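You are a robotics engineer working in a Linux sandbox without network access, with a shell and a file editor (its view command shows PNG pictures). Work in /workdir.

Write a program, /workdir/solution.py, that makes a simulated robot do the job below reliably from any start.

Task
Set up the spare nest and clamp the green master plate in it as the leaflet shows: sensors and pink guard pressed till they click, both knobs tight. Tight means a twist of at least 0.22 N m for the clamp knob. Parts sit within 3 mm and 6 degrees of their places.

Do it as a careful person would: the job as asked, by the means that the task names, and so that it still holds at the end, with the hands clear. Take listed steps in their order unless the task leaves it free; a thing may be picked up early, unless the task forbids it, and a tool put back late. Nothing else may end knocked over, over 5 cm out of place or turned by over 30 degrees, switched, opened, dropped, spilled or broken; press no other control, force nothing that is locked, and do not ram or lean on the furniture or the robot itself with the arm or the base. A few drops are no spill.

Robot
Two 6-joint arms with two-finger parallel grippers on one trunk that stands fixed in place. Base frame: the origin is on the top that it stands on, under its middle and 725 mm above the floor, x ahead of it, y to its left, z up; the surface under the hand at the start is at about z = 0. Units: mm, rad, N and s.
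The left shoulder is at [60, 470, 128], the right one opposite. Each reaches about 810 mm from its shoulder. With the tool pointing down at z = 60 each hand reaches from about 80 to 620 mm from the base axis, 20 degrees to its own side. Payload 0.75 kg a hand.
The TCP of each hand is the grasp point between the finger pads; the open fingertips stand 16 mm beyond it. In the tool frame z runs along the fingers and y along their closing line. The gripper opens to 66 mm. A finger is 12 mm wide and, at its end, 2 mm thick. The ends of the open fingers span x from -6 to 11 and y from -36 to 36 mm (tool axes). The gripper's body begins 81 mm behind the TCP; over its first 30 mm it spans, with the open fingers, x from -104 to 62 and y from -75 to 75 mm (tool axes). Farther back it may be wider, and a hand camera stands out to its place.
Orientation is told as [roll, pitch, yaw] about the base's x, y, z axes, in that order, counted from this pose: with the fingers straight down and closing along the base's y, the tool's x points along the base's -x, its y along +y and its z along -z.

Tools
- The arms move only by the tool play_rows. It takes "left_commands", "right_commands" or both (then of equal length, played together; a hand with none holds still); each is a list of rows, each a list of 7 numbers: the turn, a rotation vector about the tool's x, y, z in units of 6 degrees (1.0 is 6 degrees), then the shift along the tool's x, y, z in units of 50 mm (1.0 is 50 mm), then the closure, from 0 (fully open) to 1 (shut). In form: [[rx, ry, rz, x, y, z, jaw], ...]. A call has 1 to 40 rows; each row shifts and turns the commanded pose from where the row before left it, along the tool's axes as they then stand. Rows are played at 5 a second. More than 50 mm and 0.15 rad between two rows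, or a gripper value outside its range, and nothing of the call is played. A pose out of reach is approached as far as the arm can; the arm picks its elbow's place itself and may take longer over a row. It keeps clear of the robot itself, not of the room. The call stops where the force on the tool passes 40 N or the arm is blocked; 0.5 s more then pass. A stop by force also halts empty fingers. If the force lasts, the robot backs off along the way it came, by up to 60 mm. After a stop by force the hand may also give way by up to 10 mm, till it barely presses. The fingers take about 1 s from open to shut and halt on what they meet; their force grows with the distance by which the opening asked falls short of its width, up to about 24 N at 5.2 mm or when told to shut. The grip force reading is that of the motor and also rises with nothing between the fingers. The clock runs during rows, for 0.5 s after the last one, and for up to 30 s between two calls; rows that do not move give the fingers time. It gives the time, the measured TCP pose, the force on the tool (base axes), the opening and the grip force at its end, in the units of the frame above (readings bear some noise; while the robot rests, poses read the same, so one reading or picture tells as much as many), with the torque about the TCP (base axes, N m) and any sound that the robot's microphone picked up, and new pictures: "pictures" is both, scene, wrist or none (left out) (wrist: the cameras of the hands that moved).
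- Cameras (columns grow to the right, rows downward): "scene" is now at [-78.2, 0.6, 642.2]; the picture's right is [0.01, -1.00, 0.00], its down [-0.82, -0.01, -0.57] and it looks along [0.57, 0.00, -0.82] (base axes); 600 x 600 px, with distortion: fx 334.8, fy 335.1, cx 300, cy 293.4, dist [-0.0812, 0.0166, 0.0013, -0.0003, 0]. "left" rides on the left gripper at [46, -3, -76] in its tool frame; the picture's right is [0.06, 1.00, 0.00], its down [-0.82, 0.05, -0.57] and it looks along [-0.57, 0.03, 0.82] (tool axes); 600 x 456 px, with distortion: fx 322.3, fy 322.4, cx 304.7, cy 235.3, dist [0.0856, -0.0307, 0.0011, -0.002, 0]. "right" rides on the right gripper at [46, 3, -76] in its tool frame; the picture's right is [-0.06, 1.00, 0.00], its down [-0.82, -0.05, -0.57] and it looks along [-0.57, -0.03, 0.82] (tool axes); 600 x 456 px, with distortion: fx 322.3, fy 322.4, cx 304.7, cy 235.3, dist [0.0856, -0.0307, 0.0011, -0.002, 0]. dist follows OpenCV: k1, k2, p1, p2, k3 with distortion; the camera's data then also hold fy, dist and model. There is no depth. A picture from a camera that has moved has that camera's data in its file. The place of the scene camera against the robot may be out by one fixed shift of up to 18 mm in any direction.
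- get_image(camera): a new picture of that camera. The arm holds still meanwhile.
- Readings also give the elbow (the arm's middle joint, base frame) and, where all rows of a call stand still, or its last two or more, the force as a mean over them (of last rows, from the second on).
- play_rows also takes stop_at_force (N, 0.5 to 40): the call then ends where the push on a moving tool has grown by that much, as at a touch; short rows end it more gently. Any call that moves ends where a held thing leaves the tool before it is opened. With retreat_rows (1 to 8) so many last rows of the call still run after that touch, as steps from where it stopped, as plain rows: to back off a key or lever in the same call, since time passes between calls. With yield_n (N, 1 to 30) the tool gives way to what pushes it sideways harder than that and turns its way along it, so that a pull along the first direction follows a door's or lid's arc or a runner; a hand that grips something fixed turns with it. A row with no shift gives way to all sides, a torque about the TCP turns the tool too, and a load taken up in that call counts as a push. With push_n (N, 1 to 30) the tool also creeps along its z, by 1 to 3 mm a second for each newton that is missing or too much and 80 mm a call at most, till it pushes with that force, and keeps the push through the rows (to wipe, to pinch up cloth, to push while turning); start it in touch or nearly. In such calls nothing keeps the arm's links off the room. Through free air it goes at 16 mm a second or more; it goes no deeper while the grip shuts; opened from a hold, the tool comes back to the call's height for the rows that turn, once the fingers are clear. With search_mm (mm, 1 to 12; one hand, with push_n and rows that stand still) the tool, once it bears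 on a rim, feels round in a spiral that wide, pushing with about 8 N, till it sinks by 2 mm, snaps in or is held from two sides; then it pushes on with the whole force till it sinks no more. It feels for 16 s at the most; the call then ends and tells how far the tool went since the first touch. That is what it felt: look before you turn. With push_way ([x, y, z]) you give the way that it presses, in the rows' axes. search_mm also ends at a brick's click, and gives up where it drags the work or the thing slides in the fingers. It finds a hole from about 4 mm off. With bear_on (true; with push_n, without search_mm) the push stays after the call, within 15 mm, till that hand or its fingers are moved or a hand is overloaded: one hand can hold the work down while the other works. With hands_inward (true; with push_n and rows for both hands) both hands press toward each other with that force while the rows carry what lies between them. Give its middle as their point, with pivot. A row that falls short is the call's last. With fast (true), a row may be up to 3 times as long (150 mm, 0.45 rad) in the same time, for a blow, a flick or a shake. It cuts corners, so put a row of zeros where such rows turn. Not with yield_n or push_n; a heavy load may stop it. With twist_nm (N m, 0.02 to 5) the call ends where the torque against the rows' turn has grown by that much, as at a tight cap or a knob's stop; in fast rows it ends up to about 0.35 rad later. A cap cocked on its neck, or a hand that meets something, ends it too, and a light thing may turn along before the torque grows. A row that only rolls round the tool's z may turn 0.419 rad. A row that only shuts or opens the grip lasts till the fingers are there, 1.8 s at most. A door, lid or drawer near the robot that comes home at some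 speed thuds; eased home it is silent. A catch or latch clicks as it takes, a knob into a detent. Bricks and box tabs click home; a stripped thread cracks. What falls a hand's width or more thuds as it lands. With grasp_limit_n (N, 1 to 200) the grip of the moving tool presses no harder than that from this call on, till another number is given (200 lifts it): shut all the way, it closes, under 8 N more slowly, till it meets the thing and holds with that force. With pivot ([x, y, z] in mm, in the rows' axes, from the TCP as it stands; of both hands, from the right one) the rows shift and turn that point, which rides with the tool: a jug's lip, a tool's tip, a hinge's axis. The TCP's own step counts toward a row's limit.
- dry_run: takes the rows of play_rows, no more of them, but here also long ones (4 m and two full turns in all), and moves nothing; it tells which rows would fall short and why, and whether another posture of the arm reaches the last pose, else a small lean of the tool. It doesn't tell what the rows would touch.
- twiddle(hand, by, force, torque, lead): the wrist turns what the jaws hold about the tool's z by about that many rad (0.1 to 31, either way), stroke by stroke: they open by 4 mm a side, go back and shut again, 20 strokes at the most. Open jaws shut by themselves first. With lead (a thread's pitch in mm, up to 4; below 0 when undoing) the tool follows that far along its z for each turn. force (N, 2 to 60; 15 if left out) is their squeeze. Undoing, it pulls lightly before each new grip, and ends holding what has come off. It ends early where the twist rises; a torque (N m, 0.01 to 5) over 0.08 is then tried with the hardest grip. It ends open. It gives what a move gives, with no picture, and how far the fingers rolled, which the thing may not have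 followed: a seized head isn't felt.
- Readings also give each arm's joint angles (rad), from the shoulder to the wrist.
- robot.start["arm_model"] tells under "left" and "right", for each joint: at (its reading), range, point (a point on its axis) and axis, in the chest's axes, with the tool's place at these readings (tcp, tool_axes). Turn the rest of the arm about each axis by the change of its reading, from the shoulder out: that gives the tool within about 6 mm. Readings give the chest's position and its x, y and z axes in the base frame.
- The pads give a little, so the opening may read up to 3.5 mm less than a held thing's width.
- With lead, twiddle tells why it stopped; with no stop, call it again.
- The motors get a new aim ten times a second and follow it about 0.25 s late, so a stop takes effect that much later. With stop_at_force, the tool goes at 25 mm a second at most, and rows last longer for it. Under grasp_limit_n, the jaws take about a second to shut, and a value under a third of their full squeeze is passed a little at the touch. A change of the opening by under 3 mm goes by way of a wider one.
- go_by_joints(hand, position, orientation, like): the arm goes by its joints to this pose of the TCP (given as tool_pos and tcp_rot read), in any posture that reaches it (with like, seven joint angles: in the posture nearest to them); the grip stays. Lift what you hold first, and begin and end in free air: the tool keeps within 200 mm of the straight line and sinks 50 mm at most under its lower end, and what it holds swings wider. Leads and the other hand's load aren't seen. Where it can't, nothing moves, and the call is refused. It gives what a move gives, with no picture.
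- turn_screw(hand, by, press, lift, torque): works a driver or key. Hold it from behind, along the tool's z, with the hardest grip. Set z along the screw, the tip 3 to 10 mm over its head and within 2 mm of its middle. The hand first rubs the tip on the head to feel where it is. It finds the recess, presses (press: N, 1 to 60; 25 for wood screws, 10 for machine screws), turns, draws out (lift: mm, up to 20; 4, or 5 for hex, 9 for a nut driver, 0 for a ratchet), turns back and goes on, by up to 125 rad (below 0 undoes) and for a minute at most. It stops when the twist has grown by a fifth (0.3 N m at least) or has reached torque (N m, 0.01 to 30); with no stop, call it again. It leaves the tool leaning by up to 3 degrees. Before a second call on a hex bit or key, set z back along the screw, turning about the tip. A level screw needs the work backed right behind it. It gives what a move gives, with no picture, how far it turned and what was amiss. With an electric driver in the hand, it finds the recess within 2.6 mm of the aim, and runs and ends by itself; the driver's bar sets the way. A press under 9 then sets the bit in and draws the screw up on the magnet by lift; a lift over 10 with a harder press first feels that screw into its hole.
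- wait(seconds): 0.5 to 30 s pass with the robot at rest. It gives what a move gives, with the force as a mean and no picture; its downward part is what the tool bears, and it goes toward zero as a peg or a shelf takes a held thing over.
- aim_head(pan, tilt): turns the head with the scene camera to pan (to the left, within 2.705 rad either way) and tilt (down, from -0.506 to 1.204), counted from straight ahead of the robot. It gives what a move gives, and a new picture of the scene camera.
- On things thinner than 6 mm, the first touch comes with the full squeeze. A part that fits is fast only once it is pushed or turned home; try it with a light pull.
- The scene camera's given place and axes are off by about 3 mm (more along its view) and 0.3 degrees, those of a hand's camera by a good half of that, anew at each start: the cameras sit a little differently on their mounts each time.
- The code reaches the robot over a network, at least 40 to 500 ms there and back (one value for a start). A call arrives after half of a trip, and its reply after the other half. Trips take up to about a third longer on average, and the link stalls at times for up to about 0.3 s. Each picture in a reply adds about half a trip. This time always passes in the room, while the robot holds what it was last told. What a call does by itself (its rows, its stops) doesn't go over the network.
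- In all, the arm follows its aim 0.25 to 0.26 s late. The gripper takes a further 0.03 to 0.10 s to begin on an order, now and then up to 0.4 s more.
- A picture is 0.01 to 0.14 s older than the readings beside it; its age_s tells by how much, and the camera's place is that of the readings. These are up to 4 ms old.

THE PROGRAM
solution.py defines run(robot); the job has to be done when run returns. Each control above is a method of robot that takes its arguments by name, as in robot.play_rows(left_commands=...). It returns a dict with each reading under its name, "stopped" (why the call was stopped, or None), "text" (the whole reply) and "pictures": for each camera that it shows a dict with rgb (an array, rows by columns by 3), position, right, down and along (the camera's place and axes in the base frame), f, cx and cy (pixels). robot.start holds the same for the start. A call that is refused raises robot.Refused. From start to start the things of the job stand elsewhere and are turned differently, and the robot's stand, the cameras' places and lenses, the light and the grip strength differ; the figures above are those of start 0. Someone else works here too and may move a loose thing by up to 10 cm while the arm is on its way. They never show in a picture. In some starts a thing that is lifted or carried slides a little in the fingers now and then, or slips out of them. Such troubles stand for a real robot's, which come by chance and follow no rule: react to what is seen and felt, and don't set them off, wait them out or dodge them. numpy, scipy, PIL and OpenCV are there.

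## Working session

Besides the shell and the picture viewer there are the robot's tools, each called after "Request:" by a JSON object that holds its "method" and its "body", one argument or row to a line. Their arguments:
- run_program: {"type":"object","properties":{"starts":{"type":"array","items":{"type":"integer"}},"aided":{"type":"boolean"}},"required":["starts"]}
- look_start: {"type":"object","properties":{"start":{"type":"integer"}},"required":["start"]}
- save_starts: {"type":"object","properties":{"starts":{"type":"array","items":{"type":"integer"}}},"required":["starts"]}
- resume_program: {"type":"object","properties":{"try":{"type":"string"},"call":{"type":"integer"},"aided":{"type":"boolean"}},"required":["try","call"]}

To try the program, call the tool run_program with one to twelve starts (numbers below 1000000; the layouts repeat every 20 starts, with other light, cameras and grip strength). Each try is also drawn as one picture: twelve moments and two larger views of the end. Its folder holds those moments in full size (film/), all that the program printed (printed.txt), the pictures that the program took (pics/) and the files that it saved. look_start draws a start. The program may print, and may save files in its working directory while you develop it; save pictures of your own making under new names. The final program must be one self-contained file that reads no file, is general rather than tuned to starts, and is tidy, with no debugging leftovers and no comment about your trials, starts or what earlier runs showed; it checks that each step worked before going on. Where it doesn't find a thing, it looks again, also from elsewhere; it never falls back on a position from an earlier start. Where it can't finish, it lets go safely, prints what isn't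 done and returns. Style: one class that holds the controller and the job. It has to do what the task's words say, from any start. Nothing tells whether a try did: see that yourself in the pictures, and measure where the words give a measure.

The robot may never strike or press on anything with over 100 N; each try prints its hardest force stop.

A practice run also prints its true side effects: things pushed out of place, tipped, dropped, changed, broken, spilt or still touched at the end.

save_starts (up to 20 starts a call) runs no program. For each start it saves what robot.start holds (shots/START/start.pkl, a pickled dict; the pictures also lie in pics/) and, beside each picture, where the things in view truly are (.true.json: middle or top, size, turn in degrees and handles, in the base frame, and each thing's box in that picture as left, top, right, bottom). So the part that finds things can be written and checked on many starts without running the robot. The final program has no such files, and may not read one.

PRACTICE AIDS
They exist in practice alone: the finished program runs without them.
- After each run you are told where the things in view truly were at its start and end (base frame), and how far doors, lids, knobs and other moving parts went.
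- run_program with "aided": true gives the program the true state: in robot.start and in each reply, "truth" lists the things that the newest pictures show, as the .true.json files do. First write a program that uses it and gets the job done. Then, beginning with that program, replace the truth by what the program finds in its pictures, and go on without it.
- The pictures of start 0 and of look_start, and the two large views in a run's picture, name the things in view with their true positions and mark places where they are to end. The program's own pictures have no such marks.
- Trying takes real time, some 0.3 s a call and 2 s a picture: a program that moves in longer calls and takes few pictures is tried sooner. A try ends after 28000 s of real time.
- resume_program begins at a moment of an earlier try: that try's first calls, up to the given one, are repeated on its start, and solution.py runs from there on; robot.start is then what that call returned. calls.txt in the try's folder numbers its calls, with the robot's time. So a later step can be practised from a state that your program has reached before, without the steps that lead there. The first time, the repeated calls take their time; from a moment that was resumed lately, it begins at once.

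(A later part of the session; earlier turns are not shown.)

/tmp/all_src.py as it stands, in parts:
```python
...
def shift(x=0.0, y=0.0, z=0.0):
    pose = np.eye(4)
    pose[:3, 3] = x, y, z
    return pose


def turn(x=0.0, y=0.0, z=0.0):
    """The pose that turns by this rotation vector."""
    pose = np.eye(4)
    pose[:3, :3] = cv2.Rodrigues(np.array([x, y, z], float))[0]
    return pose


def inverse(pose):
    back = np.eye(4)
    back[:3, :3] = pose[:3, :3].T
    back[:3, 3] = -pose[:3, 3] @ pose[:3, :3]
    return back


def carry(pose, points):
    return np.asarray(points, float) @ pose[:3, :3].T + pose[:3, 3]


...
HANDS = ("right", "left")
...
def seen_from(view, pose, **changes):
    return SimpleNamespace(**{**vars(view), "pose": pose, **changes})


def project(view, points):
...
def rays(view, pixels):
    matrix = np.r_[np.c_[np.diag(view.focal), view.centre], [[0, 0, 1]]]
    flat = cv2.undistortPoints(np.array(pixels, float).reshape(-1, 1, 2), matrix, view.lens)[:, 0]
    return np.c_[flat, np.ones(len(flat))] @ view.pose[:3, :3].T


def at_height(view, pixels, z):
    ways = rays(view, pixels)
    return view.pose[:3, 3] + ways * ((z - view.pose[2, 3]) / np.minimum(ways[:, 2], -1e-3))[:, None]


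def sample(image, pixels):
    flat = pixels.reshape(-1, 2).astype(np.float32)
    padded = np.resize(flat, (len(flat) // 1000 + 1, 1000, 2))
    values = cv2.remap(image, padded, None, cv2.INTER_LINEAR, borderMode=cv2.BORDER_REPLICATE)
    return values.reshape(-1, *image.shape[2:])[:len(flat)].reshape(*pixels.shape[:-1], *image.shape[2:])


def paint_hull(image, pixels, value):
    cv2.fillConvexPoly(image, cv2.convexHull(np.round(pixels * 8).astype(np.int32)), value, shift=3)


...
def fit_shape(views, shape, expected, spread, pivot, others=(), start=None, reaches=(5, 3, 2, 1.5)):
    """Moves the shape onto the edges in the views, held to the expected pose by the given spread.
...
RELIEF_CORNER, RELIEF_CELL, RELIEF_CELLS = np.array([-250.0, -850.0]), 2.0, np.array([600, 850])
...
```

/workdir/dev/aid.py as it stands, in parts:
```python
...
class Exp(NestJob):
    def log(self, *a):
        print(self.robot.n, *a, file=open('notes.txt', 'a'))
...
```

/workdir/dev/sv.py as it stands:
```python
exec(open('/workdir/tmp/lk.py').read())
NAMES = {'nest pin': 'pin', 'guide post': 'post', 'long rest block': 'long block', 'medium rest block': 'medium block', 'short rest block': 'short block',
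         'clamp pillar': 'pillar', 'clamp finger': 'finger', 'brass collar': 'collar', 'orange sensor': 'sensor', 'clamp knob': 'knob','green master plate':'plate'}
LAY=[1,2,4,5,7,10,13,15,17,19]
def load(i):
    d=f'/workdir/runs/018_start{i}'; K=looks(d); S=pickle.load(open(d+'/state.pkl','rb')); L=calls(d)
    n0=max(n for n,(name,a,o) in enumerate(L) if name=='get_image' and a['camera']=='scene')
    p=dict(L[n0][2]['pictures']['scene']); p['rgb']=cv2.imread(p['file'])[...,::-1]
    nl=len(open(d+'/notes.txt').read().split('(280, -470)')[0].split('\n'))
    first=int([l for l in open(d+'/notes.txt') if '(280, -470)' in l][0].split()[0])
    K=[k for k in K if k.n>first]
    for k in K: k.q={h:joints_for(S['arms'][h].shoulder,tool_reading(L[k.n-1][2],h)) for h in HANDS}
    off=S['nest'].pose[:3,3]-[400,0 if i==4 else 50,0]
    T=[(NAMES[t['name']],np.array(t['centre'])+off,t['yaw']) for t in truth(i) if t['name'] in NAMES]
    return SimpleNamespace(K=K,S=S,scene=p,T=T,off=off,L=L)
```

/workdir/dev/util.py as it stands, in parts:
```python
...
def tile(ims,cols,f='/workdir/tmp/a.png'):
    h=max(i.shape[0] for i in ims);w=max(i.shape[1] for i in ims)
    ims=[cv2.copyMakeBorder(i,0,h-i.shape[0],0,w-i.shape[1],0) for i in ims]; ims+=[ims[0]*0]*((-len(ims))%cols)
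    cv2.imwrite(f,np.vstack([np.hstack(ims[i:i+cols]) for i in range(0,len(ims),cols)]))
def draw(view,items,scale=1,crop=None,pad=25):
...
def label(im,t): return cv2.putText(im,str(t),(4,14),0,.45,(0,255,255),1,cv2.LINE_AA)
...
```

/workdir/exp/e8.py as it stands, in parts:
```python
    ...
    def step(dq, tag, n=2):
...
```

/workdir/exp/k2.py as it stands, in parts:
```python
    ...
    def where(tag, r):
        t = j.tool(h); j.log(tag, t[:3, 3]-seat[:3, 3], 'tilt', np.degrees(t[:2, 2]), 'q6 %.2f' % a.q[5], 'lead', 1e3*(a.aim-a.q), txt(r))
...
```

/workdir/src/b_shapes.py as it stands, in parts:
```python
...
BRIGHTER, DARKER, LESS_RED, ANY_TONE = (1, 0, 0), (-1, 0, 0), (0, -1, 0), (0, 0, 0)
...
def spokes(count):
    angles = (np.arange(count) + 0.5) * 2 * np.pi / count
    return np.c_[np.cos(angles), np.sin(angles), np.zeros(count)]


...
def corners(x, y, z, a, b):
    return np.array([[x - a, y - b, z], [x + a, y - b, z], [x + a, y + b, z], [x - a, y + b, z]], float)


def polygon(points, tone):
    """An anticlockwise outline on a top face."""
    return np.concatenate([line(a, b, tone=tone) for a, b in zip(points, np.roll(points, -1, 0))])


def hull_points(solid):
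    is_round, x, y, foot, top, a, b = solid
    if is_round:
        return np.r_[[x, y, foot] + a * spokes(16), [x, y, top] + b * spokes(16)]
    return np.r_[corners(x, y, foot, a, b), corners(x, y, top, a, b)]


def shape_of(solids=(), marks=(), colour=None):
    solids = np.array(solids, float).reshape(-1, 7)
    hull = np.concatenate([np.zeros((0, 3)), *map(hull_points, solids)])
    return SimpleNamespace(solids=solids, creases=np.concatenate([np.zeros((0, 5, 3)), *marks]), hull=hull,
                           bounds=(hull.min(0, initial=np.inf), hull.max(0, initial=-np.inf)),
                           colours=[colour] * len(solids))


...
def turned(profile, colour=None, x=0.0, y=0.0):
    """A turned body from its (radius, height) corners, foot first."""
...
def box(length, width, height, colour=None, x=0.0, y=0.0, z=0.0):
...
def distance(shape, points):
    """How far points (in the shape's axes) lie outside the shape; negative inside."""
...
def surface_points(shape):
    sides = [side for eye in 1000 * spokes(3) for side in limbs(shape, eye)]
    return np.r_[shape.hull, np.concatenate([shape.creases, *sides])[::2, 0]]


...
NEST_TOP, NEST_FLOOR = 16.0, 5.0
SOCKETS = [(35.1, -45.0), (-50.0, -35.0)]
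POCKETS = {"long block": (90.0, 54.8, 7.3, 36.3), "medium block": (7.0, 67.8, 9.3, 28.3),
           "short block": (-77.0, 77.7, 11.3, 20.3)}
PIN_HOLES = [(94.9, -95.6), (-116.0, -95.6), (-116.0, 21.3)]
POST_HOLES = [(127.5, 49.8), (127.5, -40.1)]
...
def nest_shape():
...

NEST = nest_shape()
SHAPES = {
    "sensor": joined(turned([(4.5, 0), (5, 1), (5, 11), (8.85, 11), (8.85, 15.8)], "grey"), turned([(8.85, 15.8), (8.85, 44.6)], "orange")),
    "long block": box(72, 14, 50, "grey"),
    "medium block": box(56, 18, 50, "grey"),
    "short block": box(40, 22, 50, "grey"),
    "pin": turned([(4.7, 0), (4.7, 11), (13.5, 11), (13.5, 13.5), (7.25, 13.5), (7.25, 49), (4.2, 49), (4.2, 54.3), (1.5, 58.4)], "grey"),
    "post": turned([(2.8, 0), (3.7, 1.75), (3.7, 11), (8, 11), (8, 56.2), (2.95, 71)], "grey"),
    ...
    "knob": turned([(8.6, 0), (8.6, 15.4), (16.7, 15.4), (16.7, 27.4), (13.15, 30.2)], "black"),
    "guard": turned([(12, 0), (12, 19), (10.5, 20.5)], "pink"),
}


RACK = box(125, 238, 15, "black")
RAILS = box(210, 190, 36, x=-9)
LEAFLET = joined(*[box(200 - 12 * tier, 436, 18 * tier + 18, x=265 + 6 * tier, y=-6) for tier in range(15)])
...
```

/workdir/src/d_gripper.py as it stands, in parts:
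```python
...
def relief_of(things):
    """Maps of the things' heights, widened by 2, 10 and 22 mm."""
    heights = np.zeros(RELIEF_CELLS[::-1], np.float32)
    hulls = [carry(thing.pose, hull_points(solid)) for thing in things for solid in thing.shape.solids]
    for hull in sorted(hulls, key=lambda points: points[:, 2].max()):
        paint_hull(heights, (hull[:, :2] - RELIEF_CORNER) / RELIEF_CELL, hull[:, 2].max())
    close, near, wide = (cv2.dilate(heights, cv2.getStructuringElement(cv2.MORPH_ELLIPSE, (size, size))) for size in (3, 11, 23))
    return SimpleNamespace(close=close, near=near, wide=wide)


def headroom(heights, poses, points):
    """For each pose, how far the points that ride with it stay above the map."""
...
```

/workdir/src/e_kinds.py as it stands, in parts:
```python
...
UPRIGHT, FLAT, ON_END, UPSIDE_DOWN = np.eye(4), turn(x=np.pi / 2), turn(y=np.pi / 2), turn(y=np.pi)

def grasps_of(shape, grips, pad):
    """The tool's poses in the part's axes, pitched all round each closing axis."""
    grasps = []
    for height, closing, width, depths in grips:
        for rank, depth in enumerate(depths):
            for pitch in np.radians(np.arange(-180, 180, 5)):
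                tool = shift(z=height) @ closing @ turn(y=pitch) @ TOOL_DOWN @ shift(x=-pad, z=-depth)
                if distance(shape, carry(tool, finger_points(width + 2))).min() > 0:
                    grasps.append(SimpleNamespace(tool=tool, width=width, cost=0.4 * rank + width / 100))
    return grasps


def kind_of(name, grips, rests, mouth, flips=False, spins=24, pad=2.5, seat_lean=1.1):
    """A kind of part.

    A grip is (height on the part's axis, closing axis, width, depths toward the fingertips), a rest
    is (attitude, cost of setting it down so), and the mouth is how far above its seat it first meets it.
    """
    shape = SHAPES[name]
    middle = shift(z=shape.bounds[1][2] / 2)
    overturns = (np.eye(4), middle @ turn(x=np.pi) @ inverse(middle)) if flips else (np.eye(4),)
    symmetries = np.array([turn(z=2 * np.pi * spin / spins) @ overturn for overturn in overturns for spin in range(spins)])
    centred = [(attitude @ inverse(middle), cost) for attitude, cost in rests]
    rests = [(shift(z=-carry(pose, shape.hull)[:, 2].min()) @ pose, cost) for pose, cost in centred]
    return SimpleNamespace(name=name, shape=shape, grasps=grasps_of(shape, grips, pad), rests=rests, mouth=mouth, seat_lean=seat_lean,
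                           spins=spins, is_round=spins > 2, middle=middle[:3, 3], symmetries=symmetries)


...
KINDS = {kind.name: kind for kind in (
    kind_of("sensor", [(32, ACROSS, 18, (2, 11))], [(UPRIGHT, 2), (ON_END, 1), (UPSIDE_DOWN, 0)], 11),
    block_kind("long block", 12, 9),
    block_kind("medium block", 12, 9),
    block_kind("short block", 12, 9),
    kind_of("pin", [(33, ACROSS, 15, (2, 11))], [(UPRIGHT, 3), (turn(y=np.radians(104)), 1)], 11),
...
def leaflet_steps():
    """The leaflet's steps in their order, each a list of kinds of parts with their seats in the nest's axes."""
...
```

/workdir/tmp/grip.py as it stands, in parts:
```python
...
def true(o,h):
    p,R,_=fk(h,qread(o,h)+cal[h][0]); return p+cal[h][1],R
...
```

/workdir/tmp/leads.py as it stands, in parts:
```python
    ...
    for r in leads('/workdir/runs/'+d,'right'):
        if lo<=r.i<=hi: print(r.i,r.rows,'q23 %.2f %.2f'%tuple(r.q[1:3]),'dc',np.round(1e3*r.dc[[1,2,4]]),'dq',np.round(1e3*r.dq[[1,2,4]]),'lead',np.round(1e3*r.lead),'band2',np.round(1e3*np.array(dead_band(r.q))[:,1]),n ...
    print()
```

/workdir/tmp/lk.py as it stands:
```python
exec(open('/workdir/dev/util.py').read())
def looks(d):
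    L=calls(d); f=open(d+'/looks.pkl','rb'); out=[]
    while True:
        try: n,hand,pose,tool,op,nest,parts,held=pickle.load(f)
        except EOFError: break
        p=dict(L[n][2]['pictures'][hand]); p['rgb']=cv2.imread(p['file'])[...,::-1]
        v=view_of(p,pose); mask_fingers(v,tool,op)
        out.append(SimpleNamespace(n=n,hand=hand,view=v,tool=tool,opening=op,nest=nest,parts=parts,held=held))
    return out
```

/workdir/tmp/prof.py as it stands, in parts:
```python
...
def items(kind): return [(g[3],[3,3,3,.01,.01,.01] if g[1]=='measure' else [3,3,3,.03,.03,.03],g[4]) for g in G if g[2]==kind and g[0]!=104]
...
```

View /workdir/tmp/a.png

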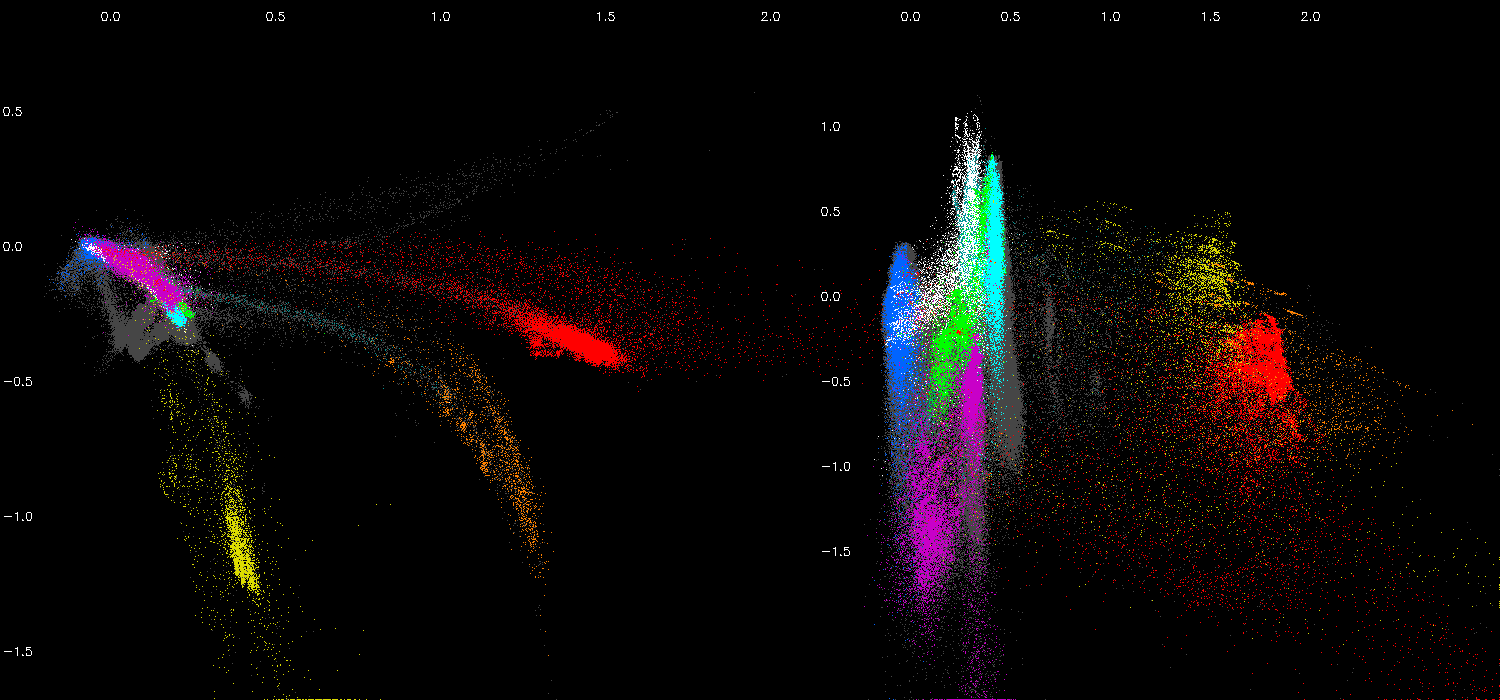

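```bash
cd /workdir; cat > src/f_finding.py <<'E'
# ---------------------------------------------------------------------------- finding things

RESTING = np.array([20, 20, 1.0, 0.004, 0.004, 0.3])
PROPPED = np.array([20, 20, 6.0, 0.004, 0.004, 0.3])
LEANING = np.array([20, 20, 6.0, 0.3, 0.3, 0.3])


def thing_of(kind, shape, pose, spread=RESTING):
    return SimpleNamespace(kind=kind, shape=shape, pose=pose, spread=spread)


def tints_of(view):
    """Redness, blueness and brightness, as logarithms."""
    red, green, blue = np.moveaxis(np.log(cv2.GaussianBlur(view.rgb, (0, 0), 0.8) + 4), -1, 0)
    return np.stack([red - green, blue - green, (red + green + blue) / 3], -1)


def bench_tint(view, nest):
    """The tint of the bench, from a strip in front of the nest and beside it."""
    strip = np.concatenate([polygon(corners(0, 0, 0, 145 + gap, 175 + gap), ANY_TONE)[:, 0] for gap in (20, 35, 50)])
    pixels = project(view, carry(nest.pose, strip[strip[:, 0] < 0]))
    return sample(tints_of(view), pixels[sample(view.free, pixels) > 0.99])


def colour_masks(view, bench):
    """Which pixels could be of each colour, judged against the bench's tint."""
    red, blue, light = np.moveaxis(tints_of(view) - bench, -1, 0)
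    plain = (red < 0.4) & (blue > -0.5)
    masks = {"bench": plain & (red - blue < 0.14) & (light > -0.95), "green": plain & (blue < -0.2 - 0.9 * red) & (light > -0.5),
             "orange": (red > 0.6) & (blue < -0.36 * red), "red": (red > 0.6) & (blue > -0.42 * red) & (blue < 0.03 * red),
             "pink": (red > 0.5) & (blue > 0.02 * red), "brass": (red < 0.7) & (blue < -0.6)}
    neutral = plain & ~masks["bench"] & ~masks["green"]
    return {**masks, "grey": neutral & (light > -0.75), "black": neutral & (light < -0.3), "light": light}


def silhouettes(view, things, corner=(0, 0), size=None):
    """For each colour, the pixels that the things' solids of that colour cover."""
    covers = {}
    for thing in things:
        for solid, colour in zip(thing.shape.solids, thing.shape.colours):
            points = carry(thing.pose, hull_points(solid))
            if ((points - view.pose[:3, 3]) @ view.pose[:3, 2]).max() > 30:
                paint_hull(covers.setdefault(colour, np.zeros(size or view.free.shape, np.uint8)), project(view, points) - corner, 1)
    return covers


def union(masks, like):
    return np.any([np.zeros(like.shape, bool), *masks], 0)


def disc(radius):
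    return cv2.getStructuringElement(cv2.MORPH_ELLIPSE, (2 * radius + 1, 2 * radius + 1))


def odd_patches(view, colours, nest):
    """Grey pixels on the grey nest that differ from their surroundings, away from its own markings."""
    light = np.clip(128 + 100 * colours["light"], 0, 255).astype(np.uint8)
    odd = np.abs(light.astype(int) - cv2.medianBlur(light, 61)) > 11
    face = silhouettes(view, [thing_of("face", NEST_FACE, nest.pose)]).get("grey", 0 * light)
    marks = silhouettes(view, [thing_of("marks", NEST_MARKS, nest.pose)]).get(None, 0 * light)
    odd &= (cv2.erode(face, disc(3)) > 0) & (cv2.dilate(marks, disc(2)) == 0) & colours["grey"]
    return cv2.morphologyEx(odd.astype(np.uint8), cv2.MORPH_CLOSE, disc(3)) > 0


def unexplained(view, colours, things, on_bench, odd):
    """For each colour, the pixels that no known thing accounts for."""
    covers = {colour: cv2.dilate(cover, disc(3)) > 0 for colour, cover in silhouettes(view, things).items()}
    left = on_bench & (view.free > 0) & ~union([cover for colour, cover in covers.items() if colour is None], on_bench)
    parts = union(silhouettes(view, [thing for thing in things if thing.kind in KINDS]).values(), left)
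    left &= ~union([cover & colours[colour] for colour, cover in covers.items() if colour], left)
    left |= odd & (view.free > 0) & (cv2.dilate(parts.astype(np.uint8), disc(4)) == 0)
    return {colour: left & colours[colour] for colour in PART_COLOURS}, (view.free > 0) & ~parts


def resting_on(relief, kind, pose):
    """How far the part must rise from this pose to rest on what is under it."""
    return -headroom(relief.exact, pose[None], kind.points)[0]


def silhouette_matches(view, gains, kind, seed, relief):
    """Scores and poses of the kind, in each attitude, slid over the picture to where it gains the most."""
    matches, eye = [], view.pose[:3, 3]
    for attitude, spread in kind.attitudes:
        pose = attitude @ shift(*-kind.middle)
        height = -carry(pose, kind.shape.hull)[:, 2].min()
        for _ in range(2):
            middle = at_height(view, [seed], height)[0]
            height += resting_on(relief, kind, shift(*middle) @ pose)
        middle = at_height(view, [seed], height)[0]
        pixels = project(view, carry(shift(*middle) @ pose, kind.shape.hull))
        low, size = np.floor(pixels.min(0)), np.ceil(np.ptp(pixels, axis=0)).astype(int) + 2
        if size.max() > 500:
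            continue
        stamps = silhouettes(view, [thing_of(kind.name, kind.shape, shift(*middle) @ pose)], low, tuple(size[::-1]))
        window = np.array([[1, 0, size[0] // 2 - low[0]], [0, 1, size[1] // 2 - low[1]]])
        scores = sum(cv2.matchTemplate(cv2.warpAffine(gains[colour], window, tuple(2 * size), flags=cv2.INTER_NEAREST),
                                       stamp.astype(np.float32), cv2.TM_CCORR) for colour, stamp in stamps.items())
        _, score, _, place = cv2.minMaxLoc(scores)
        pixel = seed + np.array(place) - size // 2
        for _ in range(2):
            height += resting_on(relief, kind, shift(*at_height(view, [pixel], height)[0]) @ pose)
        matches.append((score, kind, shift(*at_height(view, [pixel], height)[0]) @ pose, spread))
    return matches


def agreement(view, thing, masks, shown):
    """The shares of the thing's silhouette that are in view and, of those, that lie in the masks."""
    size = tuple(np.array(view.free.shape) + 200)
    covers = {colour: cover > 0 for colour, cover in silhouettes(view, [thing], (-100, -100), size).items()}
    whole = union(covers.values(), np.zeros(size))
    seen = whole[100:-100, 100:-100] & shown
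    agreeing = union([cover[100:-100, 100:-100] & masks[colour] for colour, cover in covers.items()], seen) & seen
    return seen.sum() / max(whole.sum(), 1), agreeing.sum() / max(seen.sum(), 1)


def identify(view, colours, news, shown, seed, kinds, things, relief):
    """The thing that best accounts for the unexplained pixels at the seed, or None."""
    gains = {colour: (np.where(news[colour], 1, np.where(colours[colour], -0.1, -0.4 - 0.6 * colours["bench"])) * shown).astype(np.float32)
             for colour in news}
    matches = sorted((match for kind in kinds for match in silhouette_matches(view, gains, kind, seed, relief)), key=lambda match: -match[0])
    best, tried = SimpleNamespace(merit=0.0, thing=None), []
    for score, kind, pose, spread in matches:
        family = kind.name, *np.round(pose[2, :3], 1)
        if score < 0.6 * matches[0][0] or len(tried) > 14:
            break
        if tried.count(family) > 1:
            continue
        tried.append(family)
        middle = carry(pose, kind.middle)
        others = [thing for thing in things if distance(thing.shape, carry(inverse(thing.pose), middle)) < 80]
        on_top = carry(pose, kind.shape.hull)[:, 2].min() > 2
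        for freedom in [LEANING] + [spread if spread is not RESTING or not on_top else PROPPED] * (spread is not LEANING):
            fit = fit_shape([view], kind.shape, pose, freedom, middle, others, reaches=(6, 4, 3, 2, 1.5))
            thing = thing_of(kind.name, kind.shape, fit.pose, freedom)
            (in_view, right), (_, fresh) = (agreement(view, thing, masks, shown) for masks in (colours, news))
            merit = fit.count * fit.share ** 2 * right * (0.75 if freedom is LEANING else 1)
            if fit.share > 0.55 and in_view > 0.8 and right > 0.7 and fresh > 0.25 and merit > best.merit:
                thing.info = 'share %.2f n %d in %.2f right %.2f fresh %.2f' % (fit.share, fit.count, in_view, right, fresh)
                best = SimpleNamespace(merit=merit, thing=thing)
    return best.thing


E
python - <<'E'
s=open('src/b_shapes.py').read()
s=s.replace('''NEST = nest_shape()
''','''NEST = nest_shape()
NEST_FACE = shape_of([(0, 0, 0, NEST_TOP - 0.1, NEST_TOP, 145, 175)], colour="grey")
NEST_MARKS = shape_of([(0, x, y, NEST_TOP - 0.1, NEST_TOP, a, b) for x, y, a, b in POCKETS.values()]
                      + [(1, x, y, NEST_TOP - 0.1, NEST_TOP, 6, 6) for x, y in SOCKETS + PIN_HOLES + POST_HOLES]
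                      + [(1, x, y, NEST_TOP - 0.1, NEST_TOP, 6, 6) for x, y, _ in corners(0.3, 0, 0, 127.3, 158.2)]
                      + NEST.solids[1:].tolist())
''')
s=s.replace('''RACK = box(125, 238, 15, "black")
''','')
s=s.replace('''"guard": turned([(12, 0), (12, 19), (10.5, 20.5)], "pink"),
''','''"guard": turned([(12, 0), (12, 19), (10.5, 20.5)], "pink"),
    "rack": box(125, 238, 15, "black"),
''')
s+='PART_COLOURS = "orange", "red", "pink", "brass", "green", "black", "grey"\n'
open('src/b_shapes.py','w').write(s)
s=open('src/d_gripper.py').read()
s=s.replace('return SimpleNamespace(close=close,','return SimpleNamespace(exact=heights, close=close,')
open('src/d_gripper.py','w').write(s)
s=open('src/e_kinds.py').read()
s=s.replace('''def grasps_of(''','''RESTING = np.array([20, 20, 1.0, 0.004, 0.004, 0.3])
PROPPED = np.array([20, 20, 6.0, 0.004, 0.004, 0.3])
LEANING = np.array([20, 20, 6.0, 0.3, 0.3, 0.3])


def attitudes_of(rests, spins):
    """The attitudes in which a part is looked for, each with the freedom that its fit gets."""
    tilts = [(attitude, RESTING) for attitude, _ in rests]
    tilts += [(UPRIGHT, RESTING)] * (rests[0][0] is not UPRIGHT)
    tilts += [(turn(y=angle), LEANING) for angle in np.radians([35, 62, 118, 145]) if spins > 2]
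    return [(turn(z=yaw) @ tilt, freedom) for tilt, freedom in tilts
            for yaw in ([0] if spins > 2 and abs(tilt[2, 2]) > 0.99 else np.arange(12 if spins == 2 else 24) * np.pi / 12)]


def grasps_of(''')
s=s.replace('''    rests = [(shift(z=-carry(pose, shape.hull)[:, 2].min()) @ pose, cost) for pose, cost in centred]
''','''    attitudes = attitudes_of(rests, spins)
    rests = [(shift(z=-carry(pose, shape.hull)[:, 2].min()) @ pose, cost) for pose, cost in centred]
''').replace('symmetries=symmetries)','symmetries=symmetries, attitudes=attitudes, points=surface_points(shape))')
open('src/e_kinds.py','w').write(s)
s=open('src/f_finding.py').read()
s=s[:s.index('RESTING =')]+s[s.index('def thing_of'):]
open('src/f_finding.py','w').write(s)
E
cat > tmp/det.py <<'E'
exec(open('/workdir/dev/sv.py').read())
def observe(j,view,tint):
    colours=colour_masks(view,tint)
    grid=np.stack(np.meshgrid(np.arange(view.free.shape[1]),np.arange(view.free.shape[0])),-1)
    ground=at_height(view,grid,0).reshape(*view.free.shape,3)
    on_bench=((ground[...,:2]>j.bench[0])&(ground[...,:2]<j.bench[1])).all(-1)
    scale=np.linalg.norm(ground-view.pose[:3,3],axis=-1)/view.focal[0]
    on_bench&=scale<1.6
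    odd=odd_patches(view,colours,j.nest)&on_bench
    failed=np.zeros_like(on_bench); out=[]; relief=relief_of(j.furniture); nf=0
    for _ in range(20):
        news,shown=unexplained(view,colours,j.furniture+j.parts,on_bench,odd)
        depth={c:cv2.distanceTransform((m&~failed).astype(np.uint8),cv2.DIST_L2,3)*scale for c,m in news.items() if c!='green'}
        c=next((c for c in depth if depth[c].max()>3.2),None)
        if c is None: break
        seed=grid.reshape(-1,2)[depth[c].argmax()]
        kinds=[k for k in KINDS.values() if c in k.shape.colours[-1:]]
        t=identify(view,colours,news,shown,seed,kinds,j.furniture+j.parts,relief)
        if t: j.parts.append(t); out.append(t)
        else: nf+=1; failed|=np.linalg.norm(grid-seed,axis=-1)*scale<22+2*depth[c].max(); j.fails.append((c,seed))
    return out,news
def run_one(i):
    D=load(i); j=SimpleNamespace(nest=D.S['nest'],parts=[],furniture=list(D.S['furniture']),bench=(D.off[:2]+[-50,-545],D.off[:2]+[740,630]))
    y0=-50*(i==4); j.furniture=[f for f in j.furniture if f.kind!='wall']
    j.furniture+=[thing_of('rack',SHAPES['rack'],shift(*D.off+[510.5,-285+y0,0]))]; j.parts=[thing_of('plate',SHAPES['plate'],shift(*D.off+[414.5,380+y0,40]))]
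    tint={h:np.median(np.concatenate([bench_tint(k.view,j.nest) for k in D.K if k.hand==h]),0) for h in HANDS}
    ims=[]; t0=time.time()
    for k in D.K:
        j.fails=[]; out,news=observe(j,k.view,tint[k.hand])
        for t in out: t.n=k.n
        im=draw(k.view,[(t.shape,t.pose) for t in out])[::-1,::-1].copy()
        for c,s in j.fails: cv2.circle(im,tuple(map(int,s)),9,(0,0,255),2)
        ims.append(label(im[::-1,::-1].copy(),k.n)); cv2.imwrite(f'/tmp/det_{i}_{k.n}.png',ims[-1])
    from collections import Counter
    want=Counter(k for st in leaflet_steps() for k,_ in st); got=Counter(p.kind for p in j.parts)
    print('LAYOUT',i,'cpu %.0f'%(time.time()-t0),'missing',dict(want-got),'surplus',dict(got-want))
    for p in j.parts[1:]:
        m=carry(p.pose,KINDS[p.kind].middle); e=[m-c for n,c,y in D.T if n==p.kind]; e=min(e,key=np.linalg.norm) if e else np.ones(3)*999
        tilt=np.degrees(np.arccos(np.clip(p.pose[2,2],-1,1)))
        if (np.linalg.norm(e)>4 and not(p.kind in('knob','guard','sensor') and np.linalg.norm(e)>25)) or tilt>3 or p.spread is LEANING or float(p.info.split()[1])<0.62: print('  ',p.n,p.kind,m-D.off,'err',e if np.linalg.norm(e)<99 else '-','tilt %.0f'%tilt,p.spread[2:4],p.info)
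if __name__=='__main__':
    from multiprocessing import Pool
    cv2.setNumThreads(1); Pool(2).map(run_one,[int(a) for a in sys.argv[1:]] or LAY,1)
E
OMP_NUM_THREADS=1 python tmp/det.py 13 1
```

```text
(no output)
```

```bash
cd /workdir; ls src; ls /tmp/det_* 2>/dev/null | wc -l; OMP_NUM_THREADS=1 timeout 500 python -u tmp/det.py 13 1
```

```text
a_math.py
b_shapes.py
c_vision.py
d_gripper.py
e_kinds.py
f_finding.py
l_const.py
m_job.py
n_handle.py
32
LAYOUT 1 cpu 359 missing {} surplus {'post': 5, 'long block': 2, 'knob': 1}
   29 post [ 523.88 -371.56   30.77] err [ -9.12  -2.56 -10.23] tilt 115 [6.  0.3] share 0.67 n 66 in 1.00 right 0.93 fresh 0.38
   33 post [ 534.74 -362.51   45.72] err [1.74 6.49 4.72] tilt 31 [6.  0.3] share 0.74 n 39 in 0.84 right 1.00 fresh 0.82
   35 post [ 561.35 -113.51    7.97] err - tilt 90 [1. 0.] share 0.58 n 32 in 1.00 right 1.00 fresh 0.52
   35 long block [ 653.96 -223.82   18.7 ] err [ 2.96  1.18 -6.3 ] tilt 1 [6.  0.3] share 0.88 n 100 in 1.00 right 0.78 fresh 0.78
   37 sensor [ 347.28 -123.53   25.01] err - tilt 72 [6.  0.3] share 0.64 n 44 in 0.88 right 0.85 fresh 0.83
   37 medium block [ 352.96 -244.55   27.91] err [-0.04 -0.55  2.91] tilt 90 [1. 0.] share 0.56 n 42 in 1.00 right 0.80 fresh 0.80
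   39 sensor [ 443.38 -150.31   21.95] err [-7.62 -7.31  5.95] tilt 69 [6.  0.3] share 0.83 n 109 in 1.00 right 0.85 fresh 0.84
   41 guard [ 251.55 -165.28   15.25] err - tilt 2 [6.  0.3] share 0.77 n 72 in 1.00 right 0.94 fresh 0.94
   41 short block [  63.67 -235.49   14.44] err [ -6.33   7.51 -10.56] tilt 0 [6.  0.3] share 0.97 n 90 in 1.00 right 0.93 fresh 0.93
   45 post [276.44 -17.38  45.69] err - tilt 29 [6.  0.3] share 0.55 n 43 in 1.00 right 1.00 fresh 0.83
   45 post [ 276.3  -117.7    45.33] err - tilt 41 [6.  0.3] share 0.56 n 35 in 1.00 right 1.00 fresh 0.29
   49 knob [465.9  294.04  15.05] err - tilt 87 [6.  0.3] share 0.74 n 56 in 0.82 right 0.92 fresh 0.79
   49 post [553.28 234.79  27.91] err - tilt 97 [6.  0.3] share 0.66 n 75 in 1.00 right 1.00 fresh 0.30
   51 long block [295.27 147.02  48.27] err - tilt 8 [6.  0.3] share 0.56 n 58 in 1.00 right 0.95 fresh 0.37
   51 long block [266.14  56.44  42.04] err - tilt 9 [6.  0.3] share 0.56 n 45 in 1.00 right 1.00 fresh 0.32
LAYOUT 13 cpu 367 missing {'pin': 1} surplus {'post': 3, 'long block': 1}
   31 post [ 527.06 -370.52   34.41] err [-5.94 -1.52 -6.59] tilt 77 [6.  0.3] share 0.81 n 62 in 1.00 right 0.99 fresh 0.36
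   37 post [ 531.68 -312.36   44.71] err [-1.32 -1.36  3.71] tilt 0 [6. 0.] share 0.97 n 59 in 1.00 right 0.97 fresh 0.85
   39 post [ 567.79 -373.49   23.73] err [ 34.79  -4.49 -17.27] tilt 64 [6.  0.3] share 0.55 n 32 in 0.82 right 0.93 fresh 0.74
   41 sensor [ 311.19 -142.58   19.21] err - tilt 4 [6.  0.3] share 0.72 n 76 in 1.00 right 0.71 fresh 0.71
   41 guard [ 258.92 -224.4    11.66] err - tilt 11 [6.  0.3] share 0.65 n 60 in 1.00 right 0.91 fresh 0.91
   45 short block [  86.11 -241.49   19.71] err [ 0.11 -0.49 -5.29] tilt 1 [6.  0.3] share 0.71 n 50 in 0.99 right 0.99 fresh 0.99
   49 pin [ 524.12 -132.44   16.48] err [ 3.12 -1.44 -4.52] tilt 59 [6.  0.3] share 0.60 n 102 in 1.00 right 0.98 fresh 0.77
   51 post [539.13 228.    25.59] err - tilt 56 [6.  0.3] share 0.57 n 30 in 1.00 right 0.84 fresh 0.27
   53 post [261.3   13.47  21.77] err - tilt 94 [6.  0.3] share 0.55 n 46 in 1.00 right 1.00 fresh 0.56
   53 long block [286.45 163.16  42.16] err - tilt 13 [6.  0.3] share 0.60 n 50 in 1.00 right 1.00 fresh 0.41
   55 medium block [132.47   0.64  18.43] err [ 0.47  2.64 -6.57] tilt 2 [6.  0.3] share 0.84 n 63 in 1.00 right 0.92 fresh 0.92
   58 pillar [171.07 116.9   20.58] err [-0.93  4.9  -1.42] tilt 0 [1. 0.] share 0.99 n 133 in 1.00 right 0.90 fresh 0.90
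```

```bash
cd /workdir; python - <<'E'
s=open('src/f_finding.py').read()
s=s[:s.index('def odd_patches')]+'''def odd_patches(view, colours, nest):
    """Grey pixels on the grey nest that differ from their surroundings, away from its own markings."""
    light = np.clip(128 + 100 * colours["light"], 0, 255).astype(np.uint8)
    odd = np.abs(light.astype(int) - cv2.medianBlur(light, 61)) > 11
    face, marks = (union(silhouettes(view, [thing_of("nest", shape, nest.pose)]).values(), odd) for shape in (NEST_FACE, NEST_MARKS))
    odd &= ~widened(~face, 5) & ~widened(marks, 2) & colours["grey"]
    return ~widened(~widened(odd, 3), 3)


def unexplained(view, colours, things, on_bench, odd):
    """For each colour, the pixels that no known thing accounts for; and those that no known part hides."""
    covers = {colour: widened(cover, 3) for colour, cover in silhouettes(view, things).items()}
    parts = union(silhouettes(view, [thing for thing in things if thing.kind in KINDS]).values(), odd)
    left = on_bench & ~union([cover & colours.get(colour, True) for colour, cover in covers.items()], odd)
    left = (left | odd & ~widened(parts, 4)) & (view.free > 0)
    return {colour: left & colours[colour] for colour in PART_COLOURS}, (view.free > 0) & ~parts


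def dropped(view, relief, kind, pose, pixel=None):
    """The pose slid along the line of sight (through the pixel, if given) till the part rests on what is under it."""
    middle = carry(pose, kind.middle)
    eye = view.pose[:3, 3]
    way = middle - eye if pixel is None else rays(view, [pixel])[0]
    heights = np.arange(0.0, 111, 2)
    points = carry(pose, kind.points) - middle
    middles = eye + way * ((heights - points[:, 2].min() - eye[2]) / min(way[2], -1e-3))[:, None]
    poses = np.tile(np.eye(4), (len(heights), 1, 1))
    poses[:, :3, 3] = middles
    gaps = headroom(relief.exact, poses, points)
    if kind.has_stem and pose[2, 2] > 0.99:
        rise = NEST_FLOOR * (gaps[2] < -3)
    else:
        lowest = np.argmax(gaps > -1.5)
        rise = heights[lowest] - min(gaps[lowest], 1)
    return shift(*eye + way * (rise - points[:, 2].min() - eye[2]) / min(way[2], -1e-3) - middle) @ pose


def silhouette_match(view, gains, kind, pose):
    """Slides the part's silhouette to where it gains the most; gives the gain and the slide in pixels."""
    pixels = project(view, carry(pose, kind.shape.hull))
    zoom = min(40 / np.ptp(pixels, axis=0).max(), 1)
    small = seen_from(view, view.pose, focal=zoom * view.focal, centre=zoom * view.centre)
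    low, size = np.floor(zoom * pixels.min(0)), np.ceil(zoom * np.ptp(pixels, axis=0)).astype(int) + 2
    stamps = silhouettes(small, [thing_of(kind.name, kind.shape, pose)], low, tuple(size[::-1]))
    window = np.c_[zoom * np.eye(2), size // 2 - low]
    scores = sum(cv2.matchTemplate(cv2.warpAffine(gains[colour], window, tuple(2 * size)), stamp.astype(np.float32), cv2.TM_CCORR)
                 for colour, stamp in stamps.items())
    _, score, _, place = cv2.minMaxLoc(scores)
    return score / zoom ** 2, (place - size // 2) / zoom


def agreement(view, thing, shown, *masks):
    """The share of the thing's silhouette that is in view, and the shares of that which lie in each set of masks."""
    pixels = project(view, carry(thing.pose, thing.shape.hull))
    low, high = (np.clip(bound, -200, 800).astype(int) for bound in (pixels.min(0), pixels.max(0) + 2))
    covers = silhouettes(view, [thing], low, tuple(np.maximum(high - low, 1)[::-1]))
    counts = np.zeros(len(masks) + 2)
    for colour, cover in covers.items():
        columns, rows = (np.argwhere(cover)[:, ::-1] + low).T
        inside = (columns >= 0) & (rows >= 0) & (columns < shown.shape[1]) & (rows < shown.shape[0])
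        place = rows[inside], columns[inside]
        counts += [len(rows), shown[place].sum(), *((mask[colour][place] & shown[place]).sum() for mask in masks)]
    return counts[1] / max(counts[0], 1), *counts[2:] / max(counts[1], 1)


def fit_resting(view, kind, pose, freedom, things, relief):
    """Fits a part that rests on what is under it."""
    others = [thing for thing in things if distance(thing.shape, carry(inverse(thing.pose) @ pose, kind.middle)) < 80]
    for reaches in ((7, 5, 3), (3, 2, 1.5)):
        pose = dropped(view, relief, kind, pose)
        fit = fit_shape([view], kind.shape, pose, freedom, carry(pose, kind.middle), others, reaches=reaches)
        pose = fit.pose
    return fit


def identify(view, colours, news, shown, seed, kinds, things, relief):
    """The thing that best accounts for the unexplained pixels at the seed, or None."""
    gains = {colour: (np.where(news[colour], 1, np.where(colours[colour], -0.1, -0.4 - 0.6 * colours["bench"])) * shown).astype(np.float32)
             for colour in {colour for kind in kinds for colour in kind.shape.colours}}
    around = at_height(view, [seed], 20)[0, :2] + 30 * np.r_[spokes(8), [[0, 0, 0]]][:, :2]
    uneven = np.ptp(sample(relief.near, (around - RELIEF_CORNER) / RELIEF_CELL)) > 4
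    matches = []
    for kind in kinds:
        for attitude, freedom in kind.attitudes:
            if uneven or freedom is RESTING:
                pose = dropped(view, relief, kind, attitude, seed)
                score, slide = silhouette_match(view, gains, kind, pose)
                matches.append((score, kind, pose, seed + slide, freedom))
    matches.sort(key=lambda match: -match[0])
    best, tried = SimpleNamespace(merit=0.0, thing=None), []
    for score, kind, pose, pixel, freedom in matches:
        family = kind.name, *np.round(np.abs(pose[2, :3]) if freedom is RESTING else [0], 1)
        if score < 0.6 * matches[0][0] or tried.count(family) > (1 if freedom is RESTING else 3):
            continue
        tried.append(family)
        pose = dropped(view, relief, kind, pose, pixel)
        if agreement(view, thing_of(kind.name, kind.shape, pose), shown)[0] < 0.6:
            continue
        for freedom in [freedom] + [LEANING] * bool(uneven and freedom is RESTING and not kind.is_round):
            fit = fit_resting(view, kind, pose, freedom, things, relief)
            thing = thing_of(kind.name, kind.shape, fit.pose, freedom)
            in_view, right, fresh = agreement(view, thing, shown, colours, news)
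            merit = fit.count * fit.share ** 2 * right * (0.7 if freedom is LEANING else 1)
            if merit > best.merit:
                thing.info = 'share %.2f n %d in %.2f right %.2f fresh %.2f' % (fit.share, fit.count, in_view, right, fresh)
                sure = fit.share > 0.78 - 0.3 * min(fresh, 0.75) and in_view > 0.85 and right > 0.65 and fresh > 0.25
                best = SimpleNamespace(merit=merit, thing=thing if sure else None)
    return best.thing


'''
s=s.replace('''def disc(radius):
    return cv2.getStructuringElement(cv2.MORPH_ELLIPSE, (2 * radius + 1, 2 * radius + 1))
''','''def widened(mask, radius):
    return cv2.dilate(mask.astype(np.uint8), cv2.getStructuringElement(cv2.MORPH_ELLIPSE, (2 * radius + 1, 2 * radius + 1))) > 0
''')
open('src/f_finding.py','w').write(s)
s=open('src/e_kinds.py').read()
s=s.replace('PROPPED = np.array([20, 20, 6.0, 0.004, 0.004, 0.3])\n','').replace('LEANING = np.array([20, 20, 6.0,','LEANING = np.array([20, 20, 1.5,').replace('RESTING = np.array([20, 20, 1.0,','RESTING = np.array([20, 20, 0.5,')
s=s.replace('attitudes=attitudes, points','attitudes=attitudes, has_stem=name in ("sensor", "pin", "post"), points')
open('src/e_kinds.py','w').write(s)
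s=open('src/b_shapes.py').read()
s=s.replace('''                      + NEST.solids[1:].tolist())''','''                      + [(1, -80, 143, NEST_TOP - 0.1, NEST_TOP, 25, 25), (0, -134, 0, NEST_TOP - 0.1, NEST_TOP, 9, 100)] + NEST.solids[1:].tolist())''')
open('src/b_shapes.py','w').write(s)
s=open('tmp/det.py').read()
s=s.replace("odd=odd_patches(view,colours,j.nest)&on_bench","odd=odd_patches(view,colours,j.nest)&on_bench; j.odd=odd")
s=s.replace("        for c,s in j.fails","        im[j.odd]=im[j.odd]//2+np.uint8([0,0,120])\n        for c,s in j.fails")
open('tmp/det.py','w').write(s)
E
OMP_NUM_THREADS=1 timeout 500 python -u tmp/det.py 13 1
```

```text
LAYOUT 13 cpu 102 missing {'sensor': 2, 'pin': 1} surplus {}
   41 guard [ 257.99 -226.     11.95] err - tilt 90 [0.5 0. ] share 0.60 n 52 in 1.00 right 0.90 fresh 0.90
   43 medium block [ 104.21 -329.01   24.99] err - tilt 0 [0.5 0. ] share 0.58 n 50 in 1.00 right 0.88 fresh 0.88
   51 pin [ 520.55 -131.7    20.82] err [-0.45 -0.7  -0.18] tilt 59 [1.5 0.3] share 0.61 n 104 in 1.00 right 0.94 fresh 0.79
   55 long block [134.52  -7.6   36.05] err - tilt 90 [0.5 0. ] share 0.70 n 56 in 1.00 right 0.88 fresh 0.88
   58 pillar [170.81 117.45  21.3 ] err [-1.19  5.45 -0.7 ] tilt 0 [0.5 0. ] share 0.96 n 129 in 1.00 right 0.90 fresh 0.90
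LAYOUT 1 cpu 104 missing {'sensor': 1} surplus {}
   35 long block [ 650.24 -226.58   24.96] err [-0.76 -1.58 -0.04] tilt 0 [0.5 0. ] share 0.61 n 69 in 1.00 right 0.75 fresh 0.75
   37 medium block [ 352.34 -248.56   28.  ] err [-0.66 -4.56  3.  ] tilt 90 [0.5 0. ] share 0.60 n 45 in 1.00 right 0.78 fresh 0.78
   39 sensor [ 450.68 -143.58   15.35] err [-0.32 -0.58 -0.65] tilt 66 [1.5 0.3] share 0.85 n 106 in 1.00 right 0.78 fresh 0.76
   41 short block [  68.44 -241.93   25.  ] err [-1.56  1.07 -0.  ] tilt 0 [0.5 0. ] share 0.61 n 57 in 1.00 right 0.88 fresh 0.88
```

```bash
cd /workdir; cat > tmp/t2.py <<'E'
exec(open('/workdir/dev/sv.py').read())
ims=[]
for i,ns in ((1,(35,37,41)),(13,(43,55,45))):
    D=load(i)
    for k in D.K:
        for n,c,y in D.T:
            if 'block' in n or n in('pillar','finger'):
                p=shift(c[0],c[1],0)@turn(z=np.radians(y)); u=project(k.view,carry(p,SHAPES[n].hull))
                if (sample(k.view.free,u)>.9).all() and np.linalg.norm(c-k.view.pose[:3,3])<400:
                    f=fit_shape([k.view],SHAPES[n],p,[20,20,20,.004,.004,.3],c); g=fit_shape([k.view],SHAPES[n],p,RESTING,c)
                    print(i,k.n,n,'free %.2f'%f.share,f.step[:3],'rest %.2f'%g.share,g.step[:3])
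                    if k.n in ns and 'block' in n: ims.append(label(draw(k.view,[(SHAPES[n],g.pose)],3,(c,55)),f'{i} {k.n} {n}'))
tile(ims[:8],4)
E
python tmp/t2.py
```

```text
1 29 finger free 0.89 [ 1.66 -2.07 -2.53] rest 0.86 [ 0.16 -2.05 -0.03]
1 35 pillar free 1.00 [ 0.25 -1.92 -0.96] rest 1.00 [-0.19 -2.1  -0.12]
1 37 medium block free 0.72 [-0.1   1.98 -8.06] rest 0.60 [-0.26 -1.31  0.03]
1 37 pillar free 0.99 [ 1.81 -1.05 -1.42] rest 0.99 [ 0.27 -1.42 -0.15]
1 39 medium block free 0.94 [ 6.33  4.73 -9.38] rest 0.72 [ 0.14 -0.29 -0.09]
1 39 finger free 0.77 [ 1.66 -2.11 -0.97] rest 0.79 [ 1.11 -1.73 -0.03]
1 39 finger free 0.79 [-1.15  1.33 -3.89] rest 0.79 [-0.8 -0.5 -0.2]
1 41 short block free 0.98 [ -7.69   9.19 -12.91] rest 0.61 [-1.56  1.06 -0.01]
1 41 pillar free 0.97 [-1.39  0.2  -0.07] rest 0.97 [-1.37  0.18 -0.  ]
1 43 finger free 0.79 [-1.53 -1.13 -4.4 ] rest 0.80 [-0.71 -0.96 -0.05]
13 39 finger free 0.81 [ 0.95 -0.61 -0.28] rest 0.81 [ 0.9  -0.72  0.01]
13 41 finger free 0.90 [ 4.39  2.95 -6.49] rest 0.86 [-0.09  0.15 -0.02]
13 41 pillar free 0.99 [-1.14  2.16 -1.21] rest 0.99 [-1.03  1.71 -0.2 ]
13 41 finger free 0.88 [ 1.18  1.51 -3.44] rest 0.84 [ 0.48  0.31 -0.02]
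13 43 long block free 0.92 [ 0.36  0.36 -5.  ] rest 0.61 [-1.66  0.54 -0.17]
13 43 pillar free 0.98 [ 1.32  1.85 -3.23] rest 0.98 [-0.76  1.13 -0.19]
13 43 finger free 0.86 [ 4.56  0.62 -5.38] rest 0.75 [-0.4   0.07 -0.04]
13 47 pillar free 0.96 [-0.54 -0.51 -2.43] rest 0.93 [-0.47  0.83 -0.31]
13 55 medium block free 0.80 [-0.89  3.84 -9.41] rest 0.61 [0.71 1.34 0.01]
13 58 pillar free 0.99 [ 0.36  2.02 -4.52] rest 0.97 [-1.18  5.44 -0.22]
```

View /workdir/tmp/a.png

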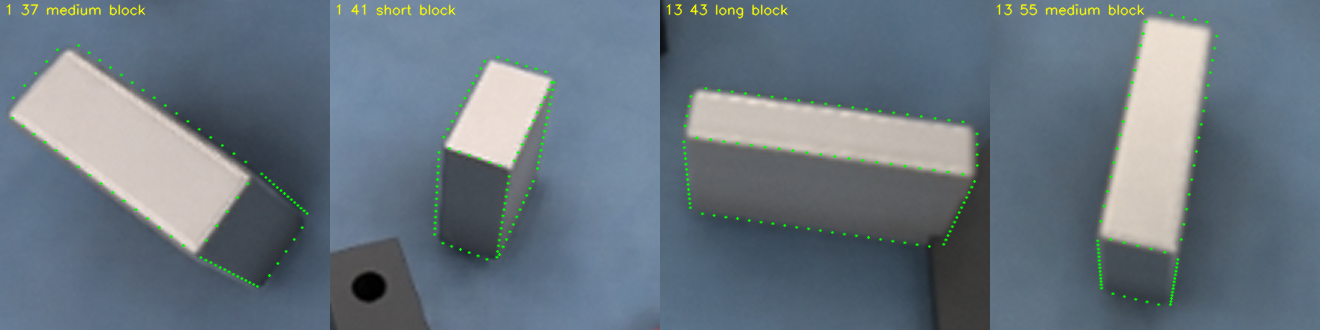

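```bash
cd /workdir; cat > tmp/t3.py <<'E'
exec(open('/workdir/dev/sv.py').read())
obs={}
for i in LAY:
    D=load(i)
    for k in D.K:
        for n,c,y in D.T:
            if 'block' in n or n in('pillar','finger'):
                p=shift(c[0],c[1],0)@turn(z=np.radians(y)); u=project(k.view,carry(p,SHAPES[n].hull))
                if (sample(k.view.free,u)>.9).all() and np.linalg.norm(c-k.view.pose[:3,3])<330 and len(obs.get(n,[]))<14: obs.setdefault(n,[]).append((seen_from(k.view,k.view.pose,rgb=None),p,c))
for n,O in obs.items():
    d=np.subtract(*SHAPES[n].bounds[::-1]); d0=d.copy()
    def sc(d): return np.mean([fit_shape([v],box(*d),p,RESTING,c,reaches=(4,2,1.5)).share for v,p,c in O])
    s0=sc(d)
    for it in range(2):
        for ax in (1,0,2):
            xs=np.array([-1.6,-.8,0,.8])/(1+it)+(0.2*it); ys=np.array([sc(d+x*np.eye(3)[ax]) for x in xs]); w=np.exp((ys-ys.max())/.015); d[ax]+=(xs*w).sum()/w.sum()
    print(n,len(O),d0,d,'%.2f %.2f'%(s0,sc(d)),flush=True)
E
timeout 570 python tmp/t3.py; python - <<'E'
import json
for t in json.load(open('/workdir/shots/0/pics/000_scene.true.json'))['things'][5:10]: print(t)
E
```

```text
finger 14 [71. 22. 10.] [70.85 21.87  9.2 ] 0.86 0.88
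pillar 14 [53. 24. 43.] [52.79 23.69 42.88] 0.94 0.95
medium block 12 [56. 18. 50.] [54.54 16.98 48.26] 0.58 0.77
short block 11 [40. 22. 50.] [38.91 20.6  48.92] 0.55 0.83
long block 12 [72. 14. 50.] [70.79 12.7  48.6 ] 0.56 0.87
{'name': 'long rest block', 'centre': [322.0, -223.0, 25.0], 'size': [72.0, 14.0, 50.0], 'yaw': 94.0, 'tilt': 0, 'foot_top_z': [0.0, 50.0], 'box': [385, 291, 423, 309]}
{'name': 'medium rest block', 'centre': [286.0, -473.0, 25.0], 'size': [56.0, 18.0, 50.0], 'yaw': 49.0, 'tilt': 0, 'foot_top_z': [0.0, 50.0], 'box': [498, 300, 534, 329]}
{'name': 'short rest block', 'centre': [619.0, -430.0, 25.0], 'size': [40.0, 22.0, 50.0], 'yaw': -171.0, 'tilt': 0, 'foot_top_z': [0.0, 50.0], 'box': [449, 200, 469, 223]}
{'name': 'clamp pillar', 'centre': [183.0, -129.0, 22.0], 'size': [53.0, 24.0, 43.0], 'yaw': 99.0, 'tilt': 0, 'foot_top_z': [0.0, 43.0], 'box': [353, 346, 384, 369]}
{'name': 'clamp finger', 'centre': [92.0, -129.0, 5.0], 'size': [71.0, 22.0, 10.0], 'yaw': -132.0, 'tilt': 0, 'foot_top_z': [0.0, 10.0], 'box': [352, 389, 391, 423]}
```

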